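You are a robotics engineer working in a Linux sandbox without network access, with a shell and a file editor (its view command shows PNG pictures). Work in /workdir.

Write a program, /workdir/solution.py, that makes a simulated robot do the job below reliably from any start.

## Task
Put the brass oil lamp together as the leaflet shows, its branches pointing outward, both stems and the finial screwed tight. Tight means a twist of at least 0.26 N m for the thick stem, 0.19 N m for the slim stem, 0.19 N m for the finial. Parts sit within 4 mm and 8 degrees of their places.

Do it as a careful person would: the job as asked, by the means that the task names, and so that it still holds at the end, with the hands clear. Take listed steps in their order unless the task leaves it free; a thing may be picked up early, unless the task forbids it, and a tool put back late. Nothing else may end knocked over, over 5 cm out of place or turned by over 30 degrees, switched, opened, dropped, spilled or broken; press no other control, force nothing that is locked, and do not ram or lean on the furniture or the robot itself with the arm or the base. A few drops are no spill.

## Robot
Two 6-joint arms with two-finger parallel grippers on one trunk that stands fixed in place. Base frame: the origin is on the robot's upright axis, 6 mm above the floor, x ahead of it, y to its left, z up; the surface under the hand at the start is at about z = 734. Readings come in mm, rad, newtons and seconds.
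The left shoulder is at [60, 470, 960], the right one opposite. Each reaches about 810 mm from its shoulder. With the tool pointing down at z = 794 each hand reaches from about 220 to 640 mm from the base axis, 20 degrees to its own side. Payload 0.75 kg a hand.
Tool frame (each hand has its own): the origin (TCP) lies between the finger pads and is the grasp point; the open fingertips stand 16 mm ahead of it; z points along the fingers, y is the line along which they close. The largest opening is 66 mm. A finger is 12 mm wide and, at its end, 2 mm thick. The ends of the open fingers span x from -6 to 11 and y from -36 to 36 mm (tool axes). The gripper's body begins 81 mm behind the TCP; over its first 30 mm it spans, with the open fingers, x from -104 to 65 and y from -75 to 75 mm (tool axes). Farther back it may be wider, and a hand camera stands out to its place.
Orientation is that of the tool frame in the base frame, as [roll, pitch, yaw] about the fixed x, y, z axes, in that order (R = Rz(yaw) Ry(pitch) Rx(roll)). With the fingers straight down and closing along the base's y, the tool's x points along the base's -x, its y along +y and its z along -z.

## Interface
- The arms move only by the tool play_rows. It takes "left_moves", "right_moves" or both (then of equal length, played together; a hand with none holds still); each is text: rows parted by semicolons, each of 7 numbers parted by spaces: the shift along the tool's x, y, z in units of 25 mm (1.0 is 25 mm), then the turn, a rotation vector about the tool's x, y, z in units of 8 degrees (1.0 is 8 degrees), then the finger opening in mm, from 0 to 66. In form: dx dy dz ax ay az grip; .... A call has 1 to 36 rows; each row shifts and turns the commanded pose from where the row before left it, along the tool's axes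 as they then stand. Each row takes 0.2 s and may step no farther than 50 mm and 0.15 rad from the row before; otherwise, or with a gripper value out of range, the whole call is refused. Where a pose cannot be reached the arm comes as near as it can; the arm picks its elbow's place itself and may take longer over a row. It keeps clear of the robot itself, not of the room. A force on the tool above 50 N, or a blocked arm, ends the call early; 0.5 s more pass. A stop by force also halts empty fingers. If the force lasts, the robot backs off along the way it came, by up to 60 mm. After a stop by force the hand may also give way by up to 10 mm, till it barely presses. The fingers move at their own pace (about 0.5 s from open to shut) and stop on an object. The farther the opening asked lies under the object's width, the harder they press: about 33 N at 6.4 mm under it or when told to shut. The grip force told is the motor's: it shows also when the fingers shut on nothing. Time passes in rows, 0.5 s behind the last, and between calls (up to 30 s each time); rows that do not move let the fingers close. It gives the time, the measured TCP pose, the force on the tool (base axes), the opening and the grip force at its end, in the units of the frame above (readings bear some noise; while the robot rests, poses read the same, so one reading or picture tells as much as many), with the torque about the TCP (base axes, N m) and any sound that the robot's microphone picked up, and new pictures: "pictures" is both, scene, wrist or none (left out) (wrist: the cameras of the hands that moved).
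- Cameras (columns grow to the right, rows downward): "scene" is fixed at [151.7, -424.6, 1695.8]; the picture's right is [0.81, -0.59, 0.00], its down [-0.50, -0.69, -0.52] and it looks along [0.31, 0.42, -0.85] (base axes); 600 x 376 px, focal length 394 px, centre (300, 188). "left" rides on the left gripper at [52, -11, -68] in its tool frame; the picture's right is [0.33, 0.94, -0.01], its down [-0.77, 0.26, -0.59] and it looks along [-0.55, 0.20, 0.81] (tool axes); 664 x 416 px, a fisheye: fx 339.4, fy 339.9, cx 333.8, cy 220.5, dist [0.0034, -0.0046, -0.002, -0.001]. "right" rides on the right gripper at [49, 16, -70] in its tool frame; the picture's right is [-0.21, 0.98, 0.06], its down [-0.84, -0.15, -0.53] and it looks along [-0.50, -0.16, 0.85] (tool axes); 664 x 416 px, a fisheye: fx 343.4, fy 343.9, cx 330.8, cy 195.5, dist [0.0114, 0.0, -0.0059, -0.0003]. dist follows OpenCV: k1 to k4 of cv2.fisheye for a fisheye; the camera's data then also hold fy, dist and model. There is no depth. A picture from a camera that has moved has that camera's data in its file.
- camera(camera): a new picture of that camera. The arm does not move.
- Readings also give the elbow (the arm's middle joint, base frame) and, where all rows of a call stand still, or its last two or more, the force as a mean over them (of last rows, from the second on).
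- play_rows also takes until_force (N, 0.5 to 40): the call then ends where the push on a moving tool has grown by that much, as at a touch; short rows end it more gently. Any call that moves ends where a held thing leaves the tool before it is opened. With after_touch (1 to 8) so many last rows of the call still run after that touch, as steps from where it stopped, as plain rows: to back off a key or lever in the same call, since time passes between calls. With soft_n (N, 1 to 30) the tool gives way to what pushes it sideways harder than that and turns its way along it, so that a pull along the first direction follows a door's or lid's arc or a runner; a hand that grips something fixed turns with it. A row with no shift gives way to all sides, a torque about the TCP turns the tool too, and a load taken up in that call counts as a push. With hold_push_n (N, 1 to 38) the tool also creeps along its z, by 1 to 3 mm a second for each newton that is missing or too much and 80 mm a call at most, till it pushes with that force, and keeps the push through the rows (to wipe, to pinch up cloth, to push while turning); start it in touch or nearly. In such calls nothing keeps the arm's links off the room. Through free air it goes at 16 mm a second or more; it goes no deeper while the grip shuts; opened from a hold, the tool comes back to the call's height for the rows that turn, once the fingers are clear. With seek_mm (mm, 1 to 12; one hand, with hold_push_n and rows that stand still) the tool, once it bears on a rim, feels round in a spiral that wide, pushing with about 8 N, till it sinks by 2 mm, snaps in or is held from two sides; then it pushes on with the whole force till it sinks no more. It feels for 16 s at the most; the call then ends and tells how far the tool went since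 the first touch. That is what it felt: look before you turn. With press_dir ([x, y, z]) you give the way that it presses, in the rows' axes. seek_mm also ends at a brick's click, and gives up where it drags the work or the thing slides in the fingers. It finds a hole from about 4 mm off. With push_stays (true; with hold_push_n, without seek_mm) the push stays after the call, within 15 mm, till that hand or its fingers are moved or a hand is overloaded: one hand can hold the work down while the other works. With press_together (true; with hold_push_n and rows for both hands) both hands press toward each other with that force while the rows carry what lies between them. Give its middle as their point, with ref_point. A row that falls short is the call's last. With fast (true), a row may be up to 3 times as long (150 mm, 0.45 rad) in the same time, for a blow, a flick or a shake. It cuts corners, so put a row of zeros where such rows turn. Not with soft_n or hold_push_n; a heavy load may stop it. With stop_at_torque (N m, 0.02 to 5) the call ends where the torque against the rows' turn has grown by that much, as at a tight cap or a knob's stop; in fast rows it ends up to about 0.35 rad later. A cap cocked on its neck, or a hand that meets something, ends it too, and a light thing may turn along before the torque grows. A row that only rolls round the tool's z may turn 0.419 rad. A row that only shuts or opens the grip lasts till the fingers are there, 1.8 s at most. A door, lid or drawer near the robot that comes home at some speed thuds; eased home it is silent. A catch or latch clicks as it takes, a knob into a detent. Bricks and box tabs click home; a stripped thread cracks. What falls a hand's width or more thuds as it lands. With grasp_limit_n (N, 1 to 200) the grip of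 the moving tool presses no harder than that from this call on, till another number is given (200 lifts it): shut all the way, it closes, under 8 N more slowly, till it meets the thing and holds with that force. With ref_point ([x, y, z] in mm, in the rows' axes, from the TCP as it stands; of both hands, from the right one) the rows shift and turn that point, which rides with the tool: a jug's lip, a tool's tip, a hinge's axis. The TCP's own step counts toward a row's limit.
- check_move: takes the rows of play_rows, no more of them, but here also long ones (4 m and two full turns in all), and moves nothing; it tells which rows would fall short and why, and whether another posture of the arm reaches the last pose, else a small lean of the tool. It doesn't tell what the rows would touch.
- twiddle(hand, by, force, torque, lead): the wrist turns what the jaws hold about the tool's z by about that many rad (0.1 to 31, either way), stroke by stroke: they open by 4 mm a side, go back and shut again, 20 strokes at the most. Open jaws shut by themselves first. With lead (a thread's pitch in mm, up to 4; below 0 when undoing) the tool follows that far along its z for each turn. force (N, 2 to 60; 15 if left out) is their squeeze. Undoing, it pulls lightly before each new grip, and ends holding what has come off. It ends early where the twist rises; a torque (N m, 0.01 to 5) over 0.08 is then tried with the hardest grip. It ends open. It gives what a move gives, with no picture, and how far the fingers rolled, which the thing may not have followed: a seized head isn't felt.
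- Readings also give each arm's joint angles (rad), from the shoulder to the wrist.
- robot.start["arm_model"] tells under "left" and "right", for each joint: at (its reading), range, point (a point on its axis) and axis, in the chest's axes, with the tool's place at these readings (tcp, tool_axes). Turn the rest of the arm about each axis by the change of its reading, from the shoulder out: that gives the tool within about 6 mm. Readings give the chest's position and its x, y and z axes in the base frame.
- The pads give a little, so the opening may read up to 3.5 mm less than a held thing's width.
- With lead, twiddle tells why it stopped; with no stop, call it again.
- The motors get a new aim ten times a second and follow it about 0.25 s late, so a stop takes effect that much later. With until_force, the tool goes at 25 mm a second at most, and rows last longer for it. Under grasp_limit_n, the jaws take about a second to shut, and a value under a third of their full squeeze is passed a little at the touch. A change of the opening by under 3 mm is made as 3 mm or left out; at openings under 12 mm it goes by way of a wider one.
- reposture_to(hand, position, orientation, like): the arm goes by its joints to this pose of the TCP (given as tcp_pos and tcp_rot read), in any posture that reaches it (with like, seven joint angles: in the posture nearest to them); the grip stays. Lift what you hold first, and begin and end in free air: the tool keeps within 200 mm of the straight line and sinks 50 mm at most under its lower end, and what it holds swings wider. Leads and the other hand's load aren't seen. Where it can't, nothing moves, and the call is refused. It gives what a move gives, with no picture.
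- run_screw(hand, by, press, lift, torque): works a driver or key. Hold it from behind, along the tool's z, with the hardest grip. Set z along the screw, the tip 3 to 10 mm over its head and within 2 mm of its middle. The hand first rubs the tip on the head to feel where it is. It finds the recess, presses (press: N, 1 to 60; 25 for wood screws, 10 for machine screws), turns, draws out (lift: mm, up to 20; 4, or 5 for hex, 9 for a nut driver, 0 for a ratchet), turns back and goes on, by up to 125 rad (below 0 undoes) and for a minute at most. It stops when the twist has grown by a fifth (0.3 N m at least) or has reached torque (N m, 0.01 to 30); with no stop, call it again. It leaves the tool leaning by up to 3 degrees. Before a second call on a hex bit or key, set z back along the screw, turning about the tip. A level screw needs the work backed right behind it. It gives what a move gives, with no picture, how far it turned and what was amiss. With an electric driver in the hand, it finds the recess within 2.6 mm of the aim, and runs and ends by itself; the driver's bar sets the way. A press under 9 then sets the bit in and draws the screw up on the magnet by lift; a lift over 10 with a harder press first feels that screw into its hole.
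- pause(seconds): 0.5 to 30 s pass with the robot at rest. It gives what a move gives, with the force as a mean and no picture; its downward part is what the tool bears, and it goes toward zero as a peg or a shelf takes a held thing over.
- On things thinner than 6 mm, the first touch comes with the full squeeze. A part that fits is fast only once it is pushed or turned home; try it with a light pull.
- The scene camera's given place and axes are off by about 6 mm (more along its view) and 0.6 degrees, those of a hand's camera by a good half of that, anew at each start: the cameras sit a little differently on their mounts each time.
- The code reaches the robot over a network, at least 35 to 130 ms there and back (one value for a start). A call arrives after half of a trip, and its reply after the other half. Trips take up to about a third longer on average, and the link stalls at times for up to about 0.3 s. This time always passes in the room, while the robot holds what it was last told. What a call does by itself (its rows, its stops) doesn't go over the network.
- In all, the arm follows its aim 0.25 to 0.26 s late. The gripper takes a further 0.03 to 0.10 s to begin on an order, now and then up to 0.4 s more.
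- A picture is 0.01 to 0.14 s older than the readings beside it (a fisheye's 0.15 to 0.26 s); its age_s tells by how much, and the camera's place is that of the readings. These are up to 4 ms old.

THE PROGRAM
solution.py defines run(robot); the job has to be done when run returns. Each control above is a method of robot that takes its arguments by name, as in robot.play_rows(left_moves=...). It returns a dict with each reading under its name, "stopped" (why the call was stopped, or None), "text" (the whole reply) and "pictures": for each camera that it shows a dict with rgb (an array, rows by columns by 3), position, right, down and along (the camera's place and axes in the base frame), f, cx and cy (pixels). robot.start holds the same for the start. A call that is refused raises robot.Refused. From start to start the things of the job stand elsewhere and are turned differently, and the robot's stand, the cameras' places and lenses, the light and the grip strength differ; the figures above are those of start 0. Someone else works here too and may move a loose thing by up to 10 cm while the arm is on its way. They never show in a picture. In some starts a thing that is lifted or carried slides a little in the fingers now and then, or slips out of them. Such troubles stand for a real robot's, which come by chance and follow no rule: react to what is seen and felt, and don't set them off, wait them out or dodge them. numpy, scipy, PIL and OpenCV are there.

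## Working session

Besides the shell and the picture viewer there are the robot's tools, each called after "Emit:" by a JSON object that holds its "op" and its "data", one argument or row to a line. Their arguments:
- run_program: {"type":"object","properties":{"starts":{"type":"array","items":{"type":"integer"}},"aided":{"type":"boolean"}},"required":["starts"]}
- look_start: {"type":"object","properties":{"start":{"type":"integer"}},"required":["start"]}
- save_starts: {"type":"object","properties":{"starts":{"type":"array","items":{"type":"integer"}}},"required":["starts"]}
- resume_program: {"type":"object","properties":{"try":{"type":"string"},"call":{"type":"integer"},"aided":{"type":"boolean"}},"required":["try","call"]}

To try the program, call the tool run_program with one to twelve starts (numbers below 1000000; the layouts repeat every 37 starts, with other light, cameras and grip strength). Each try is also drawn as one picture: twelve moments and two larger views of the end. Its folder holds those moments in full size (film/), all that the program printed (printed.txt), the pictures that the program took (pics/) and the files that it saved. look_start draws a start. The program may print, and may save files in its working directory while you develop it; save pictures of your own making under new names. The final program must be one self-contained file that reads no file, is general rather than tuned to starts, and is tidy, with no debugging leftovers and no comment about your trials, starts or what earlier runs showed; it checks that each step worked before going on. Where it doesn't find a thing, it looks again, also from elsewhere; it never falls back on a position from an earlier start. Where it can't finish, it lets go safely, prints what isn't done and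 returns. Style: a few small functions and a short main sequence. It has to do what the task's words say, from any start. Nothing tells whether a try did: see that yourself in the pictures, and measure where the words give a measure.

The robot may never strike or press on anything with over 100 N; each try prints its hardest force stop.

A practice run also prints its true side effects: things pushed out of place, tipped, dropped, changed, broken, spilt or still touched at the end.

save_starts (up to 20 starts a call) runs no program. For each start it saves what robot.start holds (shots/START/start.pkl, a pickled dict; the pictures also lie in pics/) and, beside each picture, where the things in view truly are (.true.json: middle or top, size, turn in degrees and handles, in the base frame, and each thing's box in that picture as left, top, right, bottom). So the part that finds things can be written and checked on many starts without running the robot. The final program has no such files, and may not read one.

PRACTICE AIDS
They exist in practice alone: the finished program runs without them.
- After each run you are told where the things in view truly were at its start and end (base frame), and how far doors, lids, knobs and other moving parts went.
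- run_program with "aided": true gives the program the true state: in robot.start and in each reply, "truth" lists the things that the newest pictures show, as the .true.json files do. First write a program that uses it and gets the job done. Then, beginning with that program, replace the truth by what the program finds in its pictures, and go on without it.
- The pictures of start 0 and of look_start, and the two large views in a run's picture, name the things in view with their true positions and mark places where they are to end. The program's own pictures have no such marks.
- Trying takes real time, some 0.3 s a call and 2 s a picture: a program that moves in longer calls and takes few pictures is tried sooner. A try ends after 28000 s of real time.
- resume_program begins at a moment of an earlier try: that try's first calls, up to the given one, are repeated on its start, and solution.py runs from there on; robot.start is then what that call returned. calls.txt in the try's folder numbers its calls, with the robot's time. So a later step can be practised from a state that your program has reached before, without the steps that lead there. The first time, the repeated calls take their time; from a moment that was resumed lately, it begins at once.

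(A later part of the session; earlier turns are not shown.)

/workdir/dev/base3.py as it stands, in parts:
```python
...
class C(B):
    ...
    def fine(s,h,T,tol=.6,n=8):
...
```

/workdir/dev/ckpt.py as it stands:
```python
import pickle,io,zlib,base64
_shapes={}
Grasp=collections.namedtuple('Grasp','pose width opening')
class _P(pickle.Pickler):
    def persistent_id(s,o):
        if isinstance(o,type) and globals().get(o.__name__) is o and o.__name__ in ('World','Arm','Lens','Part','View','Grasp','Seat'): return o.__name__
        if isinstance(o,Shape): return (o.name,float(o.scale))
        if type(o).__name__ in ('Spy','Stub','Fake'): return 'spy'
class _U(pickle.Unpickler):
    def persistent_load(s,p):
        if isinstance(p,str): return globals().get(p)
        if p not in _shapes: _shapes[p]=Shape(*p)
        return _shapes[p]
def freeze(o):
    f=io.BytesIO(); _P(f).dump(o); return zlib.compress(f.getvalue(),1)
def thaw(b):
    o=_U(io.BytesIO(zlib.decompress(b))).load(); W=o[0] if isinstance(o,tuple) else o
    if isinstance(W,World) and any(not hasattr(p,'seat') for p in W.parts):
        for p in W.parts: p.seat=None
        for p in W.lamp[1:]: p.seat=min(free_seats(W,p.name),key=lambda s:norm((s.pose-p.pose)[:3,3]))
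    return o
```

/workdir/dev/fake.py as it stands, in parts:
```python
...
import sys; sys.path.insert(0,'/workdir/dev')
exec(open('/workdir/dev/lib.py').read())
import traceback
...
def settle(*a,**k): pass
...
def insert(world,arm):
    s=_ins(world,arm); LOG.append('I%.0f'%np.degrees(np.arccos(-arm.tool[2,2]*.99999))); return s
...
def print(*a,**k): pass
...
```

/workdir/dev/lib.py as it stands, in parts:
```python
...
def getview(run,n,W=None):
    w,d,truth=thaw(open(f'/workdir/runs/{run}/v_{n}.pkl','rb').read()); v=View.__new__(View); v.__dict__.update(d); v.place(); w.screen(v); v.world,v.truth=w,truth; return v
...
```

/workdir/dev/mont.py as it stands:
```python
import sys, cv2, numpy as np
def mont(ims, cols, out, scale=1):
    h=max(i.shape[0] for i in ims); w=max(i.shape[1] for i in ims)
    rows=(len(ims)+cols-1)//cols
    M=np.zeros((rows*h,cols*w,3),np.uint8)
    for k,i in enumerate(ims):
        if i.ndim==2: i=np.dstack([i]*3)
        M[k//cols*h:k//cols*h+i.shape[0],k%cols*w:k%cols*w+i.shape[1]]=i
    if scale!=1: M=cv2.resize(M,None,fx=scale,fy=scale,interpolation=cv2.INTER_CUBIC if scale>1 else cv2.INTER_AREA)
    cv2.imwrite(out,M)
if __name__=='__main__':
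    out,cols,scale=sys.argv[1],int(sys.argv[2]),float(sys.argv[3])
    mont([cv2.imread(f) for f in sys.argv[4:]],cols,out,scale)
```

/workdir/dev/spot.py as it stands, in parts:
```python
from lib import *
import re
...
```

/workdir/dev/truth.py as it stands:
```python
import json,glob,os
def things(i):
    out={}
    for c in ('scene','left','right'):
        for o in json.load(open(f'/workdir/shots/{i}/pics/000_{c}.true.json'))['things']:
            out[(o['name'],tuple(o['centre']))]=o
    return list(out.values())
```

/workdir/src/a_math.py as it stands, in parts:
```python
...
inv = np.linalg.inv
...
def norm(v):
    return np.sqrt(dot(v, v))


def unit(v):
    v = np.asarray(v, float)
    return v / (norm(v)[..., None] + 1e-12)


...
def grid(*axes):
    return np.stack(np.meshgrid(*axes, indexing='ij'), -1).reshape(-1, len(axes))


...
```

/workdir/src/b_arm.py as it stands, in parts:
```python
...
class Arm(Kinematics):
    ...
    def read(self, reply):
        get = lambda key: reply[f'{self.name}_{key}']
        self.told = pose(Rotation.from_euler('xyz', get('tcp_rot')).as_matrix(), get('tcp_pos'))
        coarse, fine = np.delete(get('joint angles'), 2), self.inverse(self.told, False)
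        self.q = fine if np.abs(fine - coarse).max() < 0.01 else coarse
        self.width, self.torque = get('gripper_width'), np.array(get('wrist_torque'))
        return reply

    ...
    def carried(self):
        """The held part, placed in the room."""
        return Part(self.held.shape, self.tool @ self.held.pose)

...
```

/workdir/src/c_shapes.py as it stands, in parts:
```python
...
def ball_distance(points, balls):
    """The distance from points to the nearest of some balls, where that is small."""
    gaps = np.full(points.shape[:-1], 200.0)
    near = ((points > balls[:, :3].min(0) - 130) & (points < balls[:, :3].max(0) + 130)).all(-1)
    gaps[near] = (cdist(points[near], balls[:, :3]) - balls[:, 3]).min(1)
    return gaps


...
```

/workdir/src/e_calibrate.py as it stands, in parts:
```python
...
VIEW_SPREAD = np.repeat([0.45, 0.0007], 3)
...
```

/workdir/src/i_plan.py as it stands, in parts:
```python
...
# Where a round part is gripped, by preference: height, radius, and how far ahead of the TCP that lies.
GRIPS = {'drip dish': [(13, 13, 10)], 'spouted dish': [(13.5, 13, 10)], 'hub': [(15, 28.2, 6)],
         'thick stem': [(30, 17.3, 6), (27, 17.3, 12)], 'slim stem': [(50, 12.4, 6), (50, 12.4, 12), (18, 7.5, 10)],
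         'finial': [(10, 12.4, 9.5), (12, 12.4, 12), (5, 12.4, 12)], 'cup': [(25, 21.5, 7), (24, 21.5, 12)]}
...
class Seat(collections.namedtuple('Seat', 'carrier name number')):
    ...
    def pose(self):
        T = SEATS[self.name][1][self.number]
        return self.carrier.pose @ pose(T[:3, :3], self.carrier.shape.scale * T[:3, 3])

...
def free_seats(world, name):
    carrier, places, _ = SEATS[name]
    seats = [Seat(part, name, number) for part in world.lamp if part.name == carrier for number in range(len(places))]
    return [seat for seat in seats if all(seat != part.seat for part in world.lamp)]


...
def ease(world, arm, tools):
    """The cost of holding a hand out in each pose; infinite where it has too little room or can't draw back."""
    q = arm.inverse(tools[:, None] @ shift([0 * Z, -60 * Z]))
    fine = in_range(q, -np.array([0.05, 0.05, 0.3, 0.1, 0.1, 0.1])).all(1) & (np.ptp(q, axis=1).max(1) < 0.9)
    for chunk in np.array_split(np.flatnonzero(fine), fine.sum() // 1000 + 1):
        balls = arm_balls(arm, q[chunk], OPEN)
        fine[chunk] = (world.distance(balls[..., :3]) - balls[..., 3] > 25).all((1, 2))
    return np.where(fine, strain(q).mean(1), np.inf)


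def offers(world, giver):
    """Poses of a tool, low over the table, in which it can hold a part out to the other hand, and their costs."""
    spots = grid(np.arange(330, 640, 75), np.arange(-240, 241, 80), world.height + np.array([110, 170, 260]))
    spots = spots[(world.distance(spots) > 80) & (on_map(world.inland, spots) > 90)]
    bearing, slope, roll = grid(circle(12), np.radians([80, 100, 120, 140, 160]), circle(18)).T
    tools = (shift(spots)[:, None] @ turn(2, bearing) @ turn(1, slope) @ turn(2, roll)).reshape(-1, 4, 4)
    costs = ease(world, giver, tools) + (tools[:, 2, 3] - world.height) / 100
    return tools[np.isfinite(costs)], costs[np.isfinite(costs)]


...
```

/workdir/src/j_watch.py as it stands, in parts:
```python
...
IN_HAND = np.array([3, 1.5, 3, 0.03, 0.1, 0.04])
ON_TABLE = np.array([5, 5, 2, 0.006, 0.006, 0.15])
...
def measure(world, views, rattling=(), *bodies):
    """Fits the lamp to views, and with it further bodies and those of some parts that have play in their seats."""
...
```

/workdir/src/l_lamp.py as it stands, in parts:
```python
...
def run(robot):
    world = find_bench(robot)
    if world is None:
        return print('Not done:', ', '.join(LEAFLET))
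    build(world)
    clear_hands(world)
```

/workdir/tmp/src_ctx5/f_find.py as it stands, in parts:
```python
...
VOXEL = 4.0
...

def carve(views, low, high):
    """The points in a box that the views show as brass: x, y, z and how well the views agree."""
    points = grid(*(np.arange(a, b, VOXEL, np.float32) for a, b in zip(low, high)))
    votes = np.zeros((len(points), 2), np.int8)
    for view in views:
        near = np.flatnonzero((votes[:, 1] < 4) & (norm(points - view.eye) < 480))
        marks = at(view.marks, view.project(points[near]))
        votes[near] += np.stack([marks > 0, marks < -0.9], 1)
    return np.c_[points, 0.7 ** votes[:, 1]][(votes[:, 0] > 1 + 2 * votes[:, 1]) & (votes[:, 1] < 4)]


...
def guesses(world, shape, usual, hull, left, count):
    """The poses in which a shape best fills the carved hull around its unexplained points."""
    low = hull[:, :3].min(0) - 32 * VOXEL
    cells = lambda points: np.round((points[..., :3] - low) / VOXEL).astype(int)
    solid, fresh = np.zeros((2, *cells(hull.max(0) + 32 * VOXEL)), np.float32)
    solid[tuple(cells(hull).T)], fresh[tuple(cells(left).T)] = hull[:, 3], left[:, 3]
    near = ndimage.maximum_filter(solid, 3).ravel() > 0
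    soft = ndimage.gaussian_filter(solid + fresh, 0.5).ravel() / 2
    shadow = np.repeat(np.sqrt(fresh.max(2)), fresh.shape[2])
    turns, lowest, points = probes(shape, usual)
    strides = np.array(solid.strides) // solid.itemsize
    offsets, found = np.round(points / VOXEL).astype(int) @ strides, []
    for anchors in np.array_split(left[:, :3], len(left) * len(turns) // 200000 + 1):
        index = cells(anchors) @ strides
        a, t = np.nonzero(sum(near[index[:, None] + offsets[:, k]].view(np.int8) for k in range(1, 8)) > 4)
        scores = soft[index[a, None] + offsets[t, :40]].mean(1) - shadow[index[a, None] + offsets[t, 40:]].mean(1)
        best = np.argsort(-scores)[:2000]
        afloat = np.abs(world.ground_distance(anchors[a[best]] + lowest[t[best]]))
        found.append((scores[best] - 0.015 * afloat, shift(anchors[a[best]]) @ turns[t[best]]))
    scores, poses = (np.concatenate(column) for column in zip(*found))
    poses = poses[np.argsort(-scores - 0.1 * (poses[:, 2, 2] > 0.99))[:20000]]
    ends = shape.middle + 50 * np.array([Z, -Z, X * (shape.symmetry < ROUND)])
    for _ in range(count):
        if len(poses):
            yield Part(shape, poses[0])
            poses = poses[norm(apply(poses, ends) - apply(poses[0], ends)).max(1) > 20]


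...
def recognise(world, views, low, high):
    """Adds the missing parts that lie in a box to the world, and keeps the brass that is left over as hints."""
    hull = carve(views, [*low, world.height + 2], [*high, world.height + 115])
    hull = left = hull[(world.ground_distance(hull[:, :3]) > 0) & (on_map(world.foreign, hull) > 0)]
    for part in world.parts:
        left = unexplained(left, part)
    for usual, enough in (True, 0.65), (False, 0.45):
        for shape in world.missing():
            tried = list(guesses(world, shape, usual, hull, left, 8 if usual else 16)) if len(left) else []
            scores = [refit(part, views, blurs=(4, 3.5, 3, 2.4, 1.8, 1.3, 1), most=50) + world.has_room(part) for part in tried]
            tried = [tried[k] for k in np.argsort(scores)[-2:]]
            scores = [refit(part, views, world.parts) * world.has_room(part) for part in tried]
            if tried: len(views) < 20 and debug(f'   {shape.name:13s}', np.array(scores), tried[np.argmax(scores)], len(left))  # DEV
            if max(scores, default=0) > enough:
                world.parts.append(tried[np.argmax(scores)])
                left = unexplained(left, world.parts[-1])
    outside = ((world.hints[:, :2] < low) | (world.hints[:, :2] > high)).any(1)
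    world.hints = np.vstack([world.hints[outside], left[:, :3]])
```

View /workdir/tmp/sf.png

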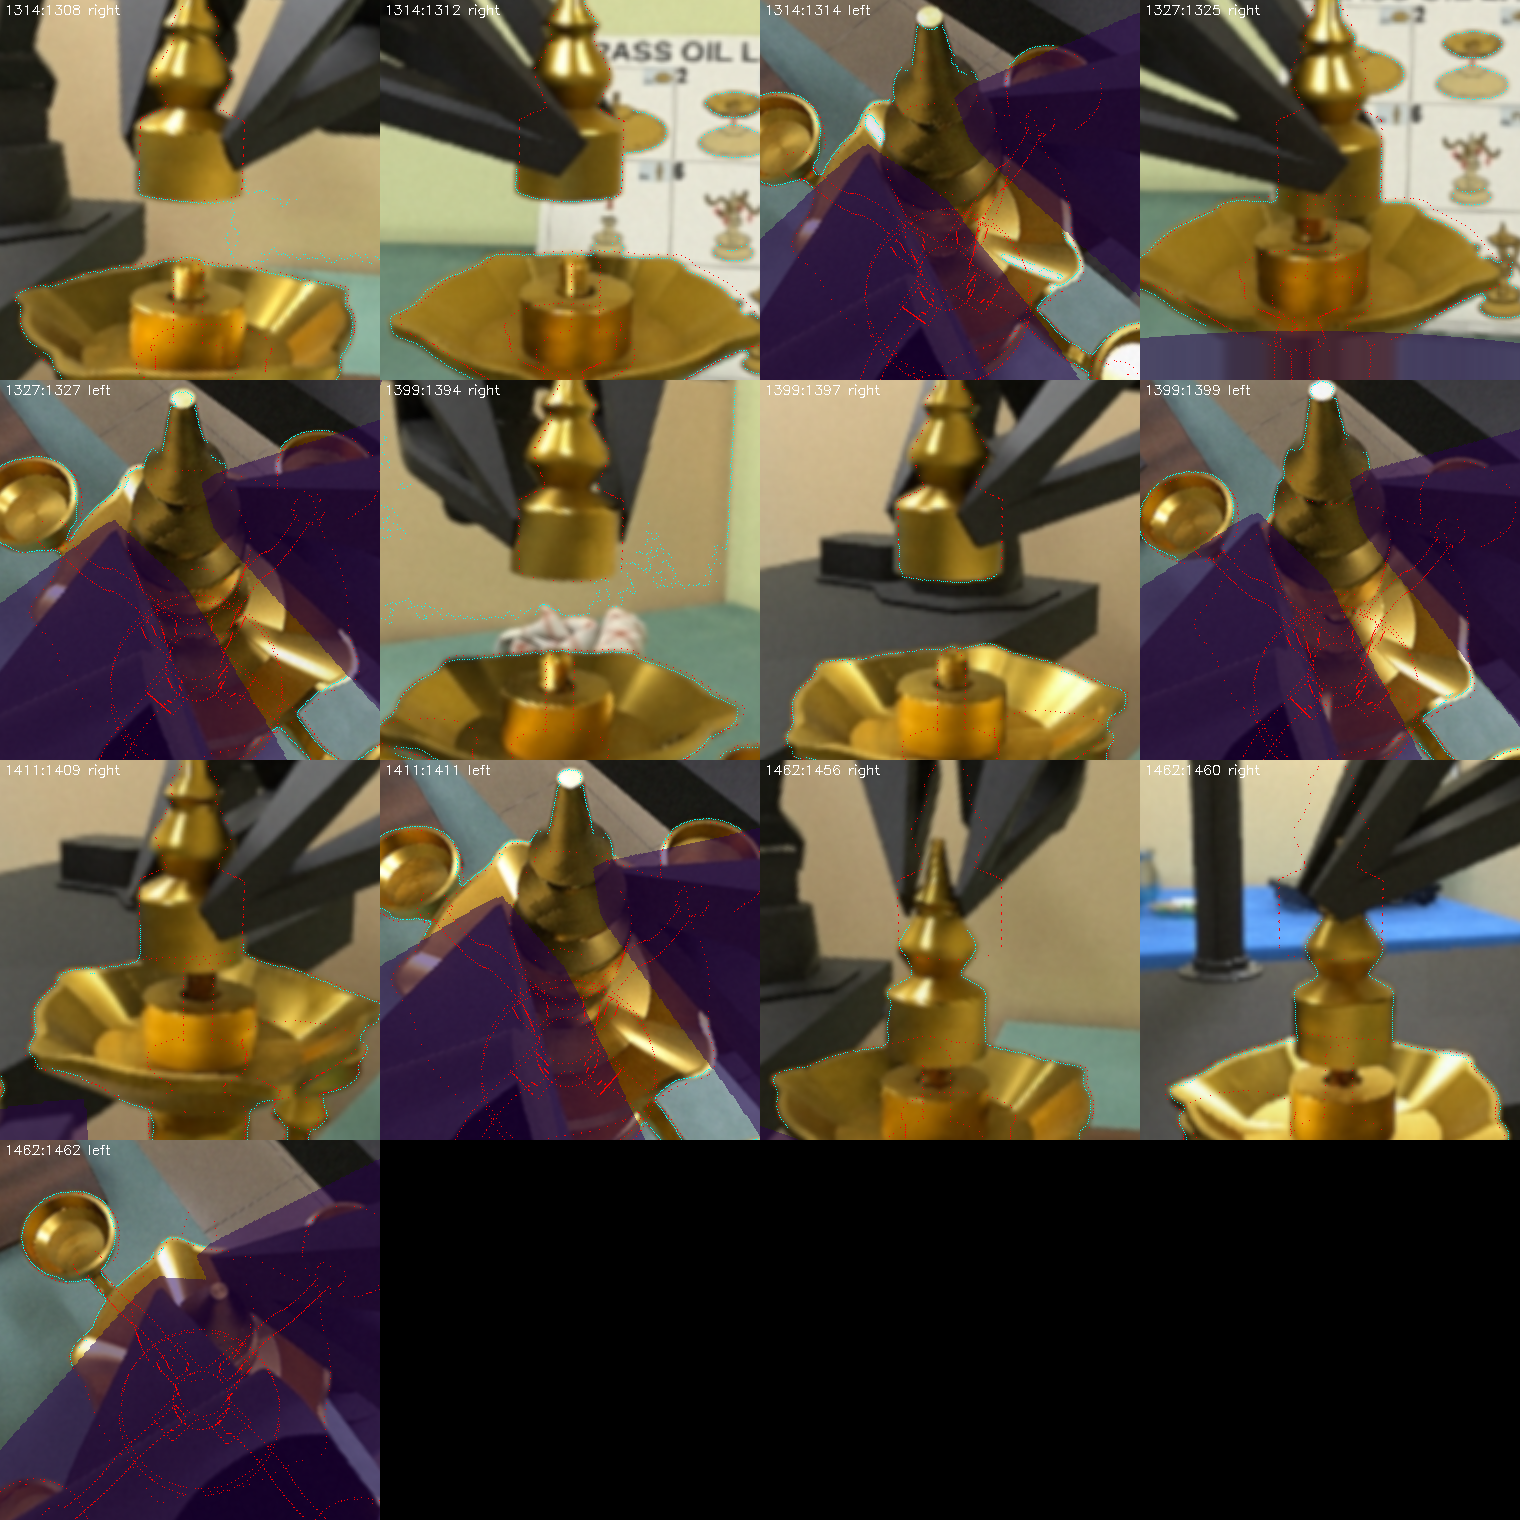

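```bash
cd /workdir && cp runs/034_start42/c_1101.pkl tmp/world_98.pkl && export OMP_NUM_THREADS=1 && /usr/bin/time -v python3 dev/fake.py 98 2>&1 | grep -v '^\s[A-LN-Z]' | cut -c1-600 || python3 -c "
import resource,subprocess
subprocess.run(['python3','dev/fake.py','98']); print(resource.getrusage(resource.RUSAGE_CHILDREN).ru_maxrss)"
```

```text
bash: line 489: /usr/bin/time: No such file or directory
```

```bash
cd /workdir && export OMP_NUM_THREADS=1 && python3 -c "
import resource,subprocess
subprocess.run(['python3','dev/fake.py','98']); print(resource.getrusage(resource.RUSAGE_CHILDREN).ru_maxrss)" | cut -c1-700; cat src/e_calibrate.py; cat dev/ins.py
```

```text
98 d=[635, 499] | cu: l0 H4/170 r66 I91 | sp: r0 I0 | fi: l39@11 I60 r0@14 n=197 sim=344 cpu=21s
923328
# ---------------------------------------------------------------- calibration on the boards' edges

BOARD = np.array([149.7, 134.7, 12])
BOARD_CORNERS = BOARD * [(1, 1, 0), (-1, 1, 0), (-1, -1, 0), (1, -1, 0)]
ERROR_SPREAD = np.repeat([0.04, 3, 6, 0.006, 4, 0.003], [6, 2, 1, 3, 3, 3])
VIEW_SPREAD = np.repeat([0.45, 0.0007], 3)
MAP_X, MAP_Y = np.arange(150, 900, 5), np.arange(-850, 850, 5)


def from_above(views, layer, height):
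    """For each cell of the map, how many views show it in a layer of theirs."""
    cells = grid(MAP_X, MAP_Y, [height])
    counts = sum(at(getattr(view, layer), view.project(cells)) > 0 for view in views)
    return counts.reshape(len(MAP_X), -1).astype(np.float32)


def spot_board(views):
    """The rough place and yaw of the board on the side of the arm that took the views."""
    wood, table = (from_above(views, layer, ROUGH_HEIGHT + 8) for layer in ('wood', 'table'))
    votes = (wood - table) / (from_above(views, 'open', ROUGH_HEIGHT + 8) + 2)
    cells, found = grid(*[np.arange(-240, 241, 5)] * 2, [0]), []
    for yaw in np.arange(-0.6, 0.61, 0.06):
        beyond = (np.abs(apply(turn(2, -yaw), cells)) - BOARD)[:, :2].max(1).reshape(97, 97)
        score = cv2.filter2D(votes, -1, (beyond < 0) * 1.5 - (beyond < 40) * 0.5, borderType=cv2.BORDER_CONSTANT)
        i, j = np.unravel_index((score * (MAP_Y * np.sign(views[0].arm.shoulder[1]) > 100)).argmax(), score.shape)
        found.append((score[i, j], MAP_X[i], MAP_Y[j], yaw))
    return max(found)[1:]


def board_poses(bench):
    return np.array([shift([x, y, bench[0]]) @ turn(2, yaw) for x, y, yaw in bench[2:8].reshape(2, 3)])


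def board_rims(bench, camera):
    """Directions (camera frame) to both ends of each line on which a board stands out against the table."""
    corners = apply(board_poses(bench), bench[1] * BOARD_CORNERS)
    a, b = corners.reshape(8, 3), np.roll(corners, -1, 1).reshape(8, 3)
    lift = np.outer(np.cross(b - a, camera[:3, 3] - a)[:, 2] > 0, bench[1] * BOARD[2] * Z)
    return unit(apply(inv(camera), a + lift)), unit(apply(inv(camera), b + lift))


def loosen(slopes, misses, weights):
    """One view's normal equations, allowing for its camera (the first six unknowns) being a little off."""
    weighted = slopes.T * weights
    matrix, vector = weighted @ slopes, weighted @ misses
    gain = matrix[:, :6] @ inv(matrix[:6, :6] + np.diag(VIEW_SPREAD ** -2.0))
    return matrix - gain @ matrix[:6], vector - gain @ vector[:6]


def rim_equations(view, camera, bench, blur):
    rays, inward = view.table_rim
    planes = lambda d: unit(np.cross(*board_rims(bench + d[6:], camera @ from_twist(d[:6]))))
    (a, b), normals = board_rims(bench, camera), planes(np.zeros(15))
    fits = (rays @ np.cross(normals, a).T > 0) & (rays @ np.cross(b, normals).T > 0) & (inward @ normals.T < -0.85)
    misses = np.where(fits, rays @ normals.T + bench[8], 9)
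    line = np.abs(misses).argmin(1)
    misses = misses[np.arange(len(line)), line]
    changes = np.array([planes(d) - normals for d in np.eye(14, 15) * 1e-5]) / 1e-5
    weights = np.maximum(1 - (misses / (3 * blur)) ** 2, 0) ** 2
    slopes = np.c_[np.einsum('ni,pni->np', rays, changes[:, line]), np.ones(len(rays))]
    return *loosen(slopes, misses, weights / blur ** 2), weights.sum()


def calibrate(arms, views):
    """Fits both arms' errors together with the bench: table height, scale, each board's x, y and yaw, edge glow."""
    own = [[view for view in views if view.arm is arm] for arm in arms]
    first = np.r_[np.zeros(36), ROUGH_HEIGHT, 1, spot_board(own[0]), spot_board(own[1]), 0]
    prior = np.r_[ERROR_SPREAD, ERROR_SPREAD, 20, 0.05, [50, 50, 0.2] * 2, 0.002] ** -2.0
    values = first.copy()
    for blur in np.r_[np.geomspace(0.08, 0.003, 14), [0.003] * 2]:
        matrix, vector, matched = np.diag(prior), prior * (values - first), 0
        for k, arm in enumerate(arms):
            cameras = []
            for change in np.vstack([np.eye(18) * 1e-5, np.zeros(18)]):
                arm.set_errors(values[18 * k:18 * k + 18] + change)
                mounts = np.array([view.told_mount for view in own[k]]) @ from_twist(arm.errors[6:12])
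                cameras.append(arm.forward(np.array([view.q for view in own[k]])) @ mounts)
            for view, moved in zip(own[k], np.swapaxes(cameras, 0, 1)):
                chain = np.zeros((15, 45))
                chain[:6, 18 * k:18 * k + 18], chain[6:, 36:] = to_twist(inv(moved[-1]) @ moved[:-1]).T / 1e-5, np.eye(9)
                part, pull, count = rim_equations(view, moved[-1], values[36:], blur)
                matrix, vector, matched = matrix + chain.T @ part @ chain, vector + chain.T @ pull, matched + count
        values = values - np.linalg.solve(matrix, vector)
    for arm, errors in zip(arms, values[:36].reshape(2, 18)):
        arm.set_errors(errors)
    return values[36:], matched / (1 + sum(len(view.table_rim[0]) for view in views))
"""ins.py name runs-glob : insertion statistics"""
import re,glob,sys,os
num=lambda s:[float(x) for x in re.findall(r'-?\d+\.?\d*',s)]
for d in sorted(glob.glob('/workdir/runs/'+sys.argv[2])):
    f=d+'/log.txt' if os.path.exists(d+'/log.txt') else d+'/printed.txt'; name=''; out=[]; cur=None
    for l in open(f):
        if l.startswith('=='): name=l; cur=None
        if sys.argv[1] not in name: continue
        v=num(l)
        if ' sunk' in l: cur=['L%d'%v[4],'%.0f'%v[3]]; out.append(cur); t=v
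        elif cur and 'wiggled' in l: cur.append('%.0f'%v[3]); t=v
        elif cur and ' off ' in l: cur.append('t%.1f a%.1f h%.1f k%.1f'%((t[1]**2+t[2]**2)**.5,(v[7]**2+v[8]**2)**.5,v[9],v[12])); last=cur; cur=None
        elif 'pulled' in l and out: out[-1].append('p%.1f'%v[1])
    print(d[-11:].replace('start',''),' | '.join(' '.join(c) for c in out))
```

```bash
cd /workdir/dev; sed -i "s/^from lib import \*/exec(open('\/workdir\/dev\/lib.py').read())/" mem.py; OMP_NUM_THREADS=1 python3 mem.py; sed -n '1,30p' ../src/a_math.py
```

```text
base 92
True 15.941562414169312
views 87
Counter({'hand_gaps': 794, 'guesses': 125, 'carve': 120, 'offers': 87, 'ease': 79, 'lamp_spot': 51, 'access': 18}) 902
import collections
import copy
import functools
import itertools

import cv2
import numpy as np
from scipy import ndimage
from scipy.linalg import block_diag
from scipy.spatial.distance import cdist
from scipy.spatial.transform import Rotation

# ---------------------------------------------------------------- geometry (mm, rad)

X, Y, Z = np.eye(3)
inv = np.linalg.inv


class Trouble(Exception):
    """A step did not go as planned."""


def dot(a, b):
    return np.einsum('...i,...i', a, b)


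def norm(v):
    return np.sqrt(dot(v, v))
```

```bash
cd /workdir && cat > tmp/e.py <<'E'
import sys; sys.path.insert(0,'/workdir/dev'); from ed import *
sub('c_shapes','''    gaps[near] = (cdist(points[near], balls[:, :3]) - balls[:, 3]).min(1)
''','''    gaps[near] = np.concatenate([(cdist(chunk, balls[:, :3]) - balls[:, 3]).min(1) for chunk in chunks(points[near], 1000)])
''')
sub('a_math','''def dot(a, b):''','''def chunks(rows, size):
    return np.array_split(rows, len(rows) // size + 1)


def dot(a, b):''')
sub('i_plan',"np.array_split(np.flatnonzero(fine), fine.sum() // 1000 + 1)","chunks(np.flatnonzero(fine), 300)")
sub('i_plan',"    costs = ease(world, giver, tools) + (","    costs = np.concatenate([ease(world, giver, chunk) for chunk in chunks(tools, 5000)]) + (")
sub('f_find',"np.array_split(left[:, :3], len(left) * len(turns) // 200000 + 1)","chunks(left[:, :3], 50000 // len(turns))")
sub('f_find',"best = np.argsort(-scores)[:2000]","best = np.argsort(-scores)[:500]")
sub('f_find','''def carve(views, low, high):
    """The points in a box that the views show as brass: x, y, z and how well the views agree."""
    points = grid(*(np.arange(a, b, VOXEL, np.float32) for a, b in zip(low, high)))
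''','''def carve(views, points):
    """The points that the views show as brass: x, y, z and how well the views agree."""
''')
sub('f_find','''    hull = carve(views, [*low, world.height + 2], [*high, world.height + 115])
''','''    box = grid(*(np.arange(a, b, VOXEL, np.float32) for a, b in zip([*low, world.height + 2], [*high, world.height + 115])))
    hull = np.vstack([carve(views, points) for points in chunks(box, 100000)])
''')
E
python3 tmp/e.py; cd dev; OMP_NUM_THREADS=1 python3 mem.py
cat > rel.py <<'E'
"""rel.py : error of part-vs-axis measurement at hover, for variants"""
exec(open('/workdir/dev/lib.py').read())
import re,os
cv2.setNumThreads(1)
TN={'finial':'finial','slim stem':'slim stem','thick stem':'thick stem','hub':'lamp hub'}
def cases(name,pat):
    for d in sorted(glob.glob('/workdir/runs/'+pat)):
        run=d.split('/')[-1]; f=d+'/log.txt' if os.path.exists(d+'/log.txt') else d+'/printed.txt'; cur=''
        for l in open(f):
            if l.startswith('=='): cur=l
            if name in cur and ' off ' in l:
                n=l.split()[0]; W1,i=thaw(open(f'{d}/f_{n}.pkl','rb').read())
                if len(i)<3: continue
                V=[getview(run,k) for k in i]; T={o['name']:o for v in V for o in v.truth or []}
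                axis=[T[k]['centre'] for k in ('lamp foot','thick stem','slim stem')[:{'finial':3,'slim stem':2,'hub':2,'thick stem':1}[name]] if k in T]
                if TN[name] in T and axis and not V[-1].arm.has_lost_hold: yield run,n,V,np.subtract(T[TN[name]]['centre'],np.mean(axis,0))[:2]
def trial(V,f):
    W=V[-1].world; arm=V[-1].arm; keep=[p.pose for p in W.parts]; part=arm.carried(); seat=free_seats(W,part.name)[0]
    f(W,V,seat,part,arm); r=(part.middle-seat.pose[:3,3])[:2]
    for p,T in zip(W.parts,keep): p.pose=T
    return r
def base(W,V,seat,part,arm): measure(W,V,[seat.carrier],([part],arm.tool,IN_HAND))
def withg(f=base,**k):
    def g(*a):
        old={n:globals()[n] for n in k}; globals().update(k); f(*a); globals().update(old)
    return g
def report(name,pat,variants):
    R=[]
    for run,n,V,true in cases(name,pat):
        R.append([norm(trial(V,f)-true) for f in variants.values()])
        if max(R[-1])>1.7: print(run,n,np.round(R[-1],1))
    print(name,len(R),list(variants),'rms',np.sqrt(np.mean(np.square(R),0)),'>1.7',np.mean(np.array(R)>1.7,0))
E
cat > ../tmp/r1.py <<'E'
exec(open('/workdir/dev/rel.py').read())
def near(W,V,seat,part,arm):
    base(W,V,seat,part,arm); c=W.lamp[-1]; T=c.pose
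    settle([([c],seat.pose,ON_TABLE),([part],arm.tool,IN_HAND)],V,blurs=(1.8,1.3,1,.7,.5,.5))
    for p in W.lamp[:-1]: p.pose=c.pose@inv(T)@p.pose
report(sys.argv[1],'03[2-4]_*',dict(none=lambda *a:0,base=base,v2=withg(VIEW_SPREAD=VIEW_SPREAD*2),v4=withg(VIEW_SPREAD=VIEW_SPREAD*4),rot=withg(VIEW_SPREAD=np.repeat([1,.008],3)),near=near,near3=withg(near,VIEW_SPREAD=VIEW_SPREAD*3)))
E
export OMP_NUM_THREADS=1; timeout 500 python3 ../tmp/r1.py finial > ../tmp/o1 2>&1 & timeout 500 python3 ../tmp/r1.py 'slim stem' > ../tmp/o2 2>&1; wait; cat ../tmp/o1 ../tmp/o2
```

```text
base 92
True 11.215968370437622
views 87
Counter({'guesses': 114, 'lamp_spot': 51, 'hand_gaps': 21, 'access': 18, 'offers': 14, 'ease': 12, 'carve': 6}) 314
032_start13 1340 [2.1 0.7 0.6 0.3 0.4 0.9 0.7]
032_start17 1192 [0.7 1.9 1.7 1.7 2.  2.8 3. ]
032_start19 1391 [1.2 1.9 1.4 0.8 1.3 3.2 2.2]
033_start12 1186 [2.7 0.8 0.6 0.5 0.9 0.8 0.5]
033_start14 1479 [1.8 0.2 0.3 0.6 0.9 0.6 0.6]
033_start19 1386 [1.2 2.1 2.  2.  1.8 3.2 2.9]
033_start22 1398 [1.8 1.1 0.8 0.8 0.6 1.7 1.3]
034_start20 1214 [2.  0.8 0.8 0.8 0.8 1.9 1.9]
034_start24 1314 [1.4 2.4 1.9 1.7 2.1 2.2 0.9]
034_start24 1343 [3.6 1.6 1.4 1.5 1.4 2.2 1.7]
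034_start24 1371 [2.4 1.1 1.5 1.7 2.2 1.2 1.9]
034_start24 1399 [2.2 0.8 1.2 1.4 1.1 1.  1.2]
034_start37 1351 [2.8 0.7 0.9 1.2 0.8 0.5 1.6]
034_start38 1297 [1.6 2.  2.  1.9 1.6 2.  2. ]
034_start39 1280 [1.5 2.  1.9 1.9 1.8 2.9 2.3]
034_start40 1248 [1.1 2.  1.8 1.6 1.5 2.6 2.6]
034_start41 1304 [7.6 1.2 1.5 2.  2.3 1.1 1.3]
034_start43 1352 [0.2 0.4 0.7 0.9 1.1 1.9 1.9]
034_start46 1278 [2.3 0.9 0.7 0.8 0.8 0.4 0.2]
034_start47 1346 [1.5 2.4 1.3 1.3 1.  3.3 0.3]
034_start55 1292 [2.9 0.9 0.8 0.9 0.9 0.9 1.1]
finial 29 ['none', 'base', 'v2', 'v4', 'rot', 'near', 'near3'] rms [2.23 1.35 1.23 1.25 1.28 1.8  1.57] >1.7 [0.41 0.28 0.21 0.21 0.21 0.38 0.34]
032_start15 503 [1.6 1.8 1.6 1.8 1.8 2.  1.9]
033_start12 447 [1.3 1.7 1.6 1.6 1.6 1.7 1.7]
033_start19 497 [0.5 1.7 1.3 1.  1.4 2.8 1.2]
033_start22 591 [2.9 1.2 1.3 1.2 1.3 1.1 1.1]
033_start23 478 [2.  0.7 0.6 0.7 0.7 1.  1. ]
034_start20 492 [2.  0.5 0.5 0.4 0.4 0.8 0.6]
034_start24 502 [1.2 1.4 1.8 2.  1.8 3.1 2.4]
034_start41 521 [2.6 0.9 0.9 0.8 0.8 1.  1. ]
034_start42 471 [2.3 1.  1.  1.1 1.1 1.1 1.1]
034_start46 523 [0.6 1.5 1.3 1.2 0.9 2.  1.6]
034_start47 460 [0.5 1.4 1.5 1.8 1.9 1.6 1.6]
slim stem 27 ['none', 'base', 'v2', 'v4', 'rot', 'near', 'near3'] rms [1.42 1.04 1.03 1.07 1.1  1.33 1.19] >1.7 [0.19 0.11 0.04 0.11 0.11 0.19 0.07]
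```

```bash
cd /workdir/dev && cat > ../tmp/r2.py <<'E'
exec(open('/workdir/dev/rel.py').read())
def only(*names):
    def f(W,V,seat,part,arm):
        base(W,V,seat,part,arm); L=[p for p in W.lamp if p.name in names]; T=L[0].pose
        settle([(L,W.lamp[0].pose,ON_TABLE),([part],arm.tool,IN_HAND)],V,blurs=(1.8,1.3,1,.7,.5,.5)); M=L[0].pose@inv(T)
        for p in W.lamp: p.pose=p.pose if p in L else M@p.pose
    return f
def helper(W,V,seat,part,arm): base(W,V[:-1],seat,part,arm)
if sys.argv[1]=='a':
    col=('foot','drip dish','thick stem','slim stem','hub')
    report('finial','03[2-4]_*',dict(col=only(*col),nodish=only(*col,'branch','cup'),coldish=only(*col,'spouted dish'),helper=helper,stiff=withg(ON_TABLE=np.array([5,5,2,.001,.001,.15]))))
else:
    R=[]
    for run,n,V,true in cases('finial','03[2-4]_*'):
        e=trial(V,base)-true; W=V[-1].world; c=W.lamp[0].middle
        d=[unit((c-v.eye)[:2]) for v in V]; h=unit(d[0]+d[1]); perp=lambda a:np.array([-a[1],a[0]])
        R.append([e@h,e@perp(h),e@d[2],e@perp(d[2]),*e]); print(run,n,V[-1].arm.name[0],np.round(R[-1],1),'angle %.0f'%np.degrees(np.arccos(d[0]@d[1])),[int(norm(v.eye-W.lamp[-1].middle)) for v in V[:2]])
    print(np.mean(R,0),np.std(R,0))
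E
export OMP_NUM_THREADS=1; timeout 500 python3 ../tmp/r2.py a > ../tmp/o1 2>&1 & timeout 500 python3 ../tmp/r2.py b > ../tmp/o2 2>&1; wait; tail -1 ../tmp/o1; cat ../tmp/o2; head -40 tune.py
```

```text
finial 29 ['col', 'nodish', 'coldish', 'helper', 'stiff'] rms [1.51 1.44 1.61 1.5  1.31] >1.7 [0.24 0.21 0.31 0.28 0.28]
032_start13 1340 l [ 0.7 -0.1 -0.6 -0.4 -0.2  0.7] angle 59 [181, 179]
032_start15 1342 l [ 0.8  0.5 -0.9 -0.1  0.1  0.9] angle 63 [184, 177]
032_start16 1212 l [-0.2  0.7  0.2 -0.7 -0.6 -0.4] angle 59 [181, 180]
032_start17 1192 l [-1.8 -0.3  1.3  1.3  0.3 -1.8] angle 60 [181, 181]
032_start18 1353 r [-1.3  0.1  1.3  0.2  0.6  1.2] angle 60 [183, 181]
032_start19 1391 l [-1.1 -1.6  1.   1.6  1.6 -1.1] angle 60 [182, 180]
033_start12 1186 l [-0.8  0.   0.8 -0.3 -0.4 -0.7] angle 80 [180, 178]
033_start12 1214 l [-0.3 -0.3  0.3  0.3  0.3 -0.3] angle 80 [177, 178]
033_start14 1479 l [-0.  -0.2  0.2 -0.1  0.2 -0.1] angle 39 [223, 222]
033_start19 1386 l [-0.7 -2.   0.5  2.   2.  -0.7] angle 58 [179, 182]
033_start21 1205 l [-0.6  0.3  0.6 -0.1 -0.1 -0.6] angle 60 [182, 181]
033_start22 1398 l [-0.3 -1.1 -0.1  1.1  1.1  0.1] angle 59 [181, 177]
033_start23 1244 l [-0.   0.6 -0.2 -0.6 -0.6  0.2] angle 60 [181, 179]
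034_start20 1214 l [-0.6  0.6 -0.1 -0.8 -0.4 -0.8] angle 59 [181, 180]
034_start24 1314 l [ 2.   1.4 -1.8 -1.6  0.2  2.4] angle 100 [181, 181]
034_start24 1343 l [ 1.5  0.7 -1.2 -1.1  0.1  1.6] angle 121 [179, 176]
034_start24 1371 l [ 1.1  0.4 -0.5 -1.  -0.4  1. ] angle 60 [180, 179]
034_start24 1399 l [ 0.7  0.2 -0.4 -0.6 -0.2  0.7] angle 60 [181, 176]
034_start37 1351 l [ 0.5  0.5  0.  -0.7 -0.6  0.3] angle 60 [183, 180]
034_start38 1297 l [-0.8  1.9  2.  -0.4 -1.5 -1.4] angle 59 [181, 182]
034_start39 1280 l [-1.8 -0.9  1.1  1.7  1.4 -1.4] angle 60 [179, 180]
034_start40 1248 l [-2.  -0.2  1.6  1.2  0.8 -1.8] angle 60 [181, 178]
034_start41 1304 r [-1.1  0.3 -0.9  0.7  0.3  1.1] angle 60 [182, 181]
034_start43 1352 l [ 0.4  0.1 -0.4 -0.1 -0.1  0.4] angle 60 [181, 184]
034_start43 1379 l [-0.6 -0.9  0.6  0.9  0.9 -0.6] angle 60 [181, 179]
034_start46 1278 l [ 0.9 -0.  -0.8  0.4  0.3  0.8] angle 58 [182, 179]
034_start47 1346 l [ 2.  -1.3 -2.2  1.   2.3  0.8] angle 62 [181, 180]
034_start55 1292 l [-0.8 -0.5  0.8  0.5 -0.1 -0.9] angle 100 [181, 182]
034_start55 1338 l [-0.8 -0.1  0.5  0.6  0.6 -0.6] angle 59 [181, 179]
[-0.18 -0.04  0.1   0.16  0.27 -0.03] [1.06 0.82 0.97 0.91 0.81 1.04]
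import sys; sys.path.insert(0,'dev')
from lib import *
def pairs(runs,name,far=260):
    out=[]
    for run in runs:
        for n in ids(run,'v'):
            v=getview(run,n)
            out+=[(p,v) for p in allparts(v.world) if p.name==name and v.share(p)>.8 and norm(v.eye-p.middle)<far]
            v.rgb=v.table=v.wood=v.brass=v.marks=v.world=None
    return out
def tune(D,make,x0,sig=1.,rounds=5):
    x0=np.array(x0,float); x=x0.copy(); sig=np.broadcast_to(sig,len(x)); sp=np.repeat([1,.02],3)
    def setx(x):
        f=make(x)
        for p,v in D: p.shape.solid=f
    P0=[p.pose for p,v in D]
    for rnd in range(rounds):
        setx(x); rows=[]
        for (p,v),T in zip(D,P0):
            p.pose=T; settle([([p],p.pose@shift(p.shape.middle),sp)],[v],blurs=(1.8,1.2,.7,.5))
            m=rim_misses(p,rim_near(p,[v],400),.7 if rnd<2 else .45); m=m[m[:,8]>0]
            if len(m)>60: rows.append((p,m,apply(inv(p.pose),m[:,4:7]+m[:,1:4])))
        J=[]; G0=[p.shape.distance(w) for p,m,w in rows]
        for d in np.eye(len(x))*.3: setx(x+d); J.append([(p.shape.distance(w)-g0)/.3 for (p,m,w),g0 in zip(rows,G0)])
        setx(x); H=np.diag(sig**-2.); b=(x-x0)/sig**2
        for k,(p,m,w) in enumerate(rows):
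            Jk=np.c_[levers(p.pose@shift(p.shape.middle),m),np.array([j[k] for j in J]).T]; Hk=(Jk.T*m[:,8])@Jk; bk=(Jk.T*m[:,8])@m[:,7]
            G=Hk[6:,:6]@inv(Hk[:6,:6]+np.diag(sp**-2.)); H+=Hk[6:,6:]-G@Hk[:6,6:]; b+=bk[6:]-G@bk[:6]
        x=x-np.linalg.solve(H,b); g=np.concatenate([r[1][:,7] for r in rows])
    print(len(rows),len(g),'%.2f %.2f'%(g.mean(),g.std()),x.round(1).tolist()); setx(x)
def lat(x): return lathe(*np.reshape(x,(-1,2)))
```

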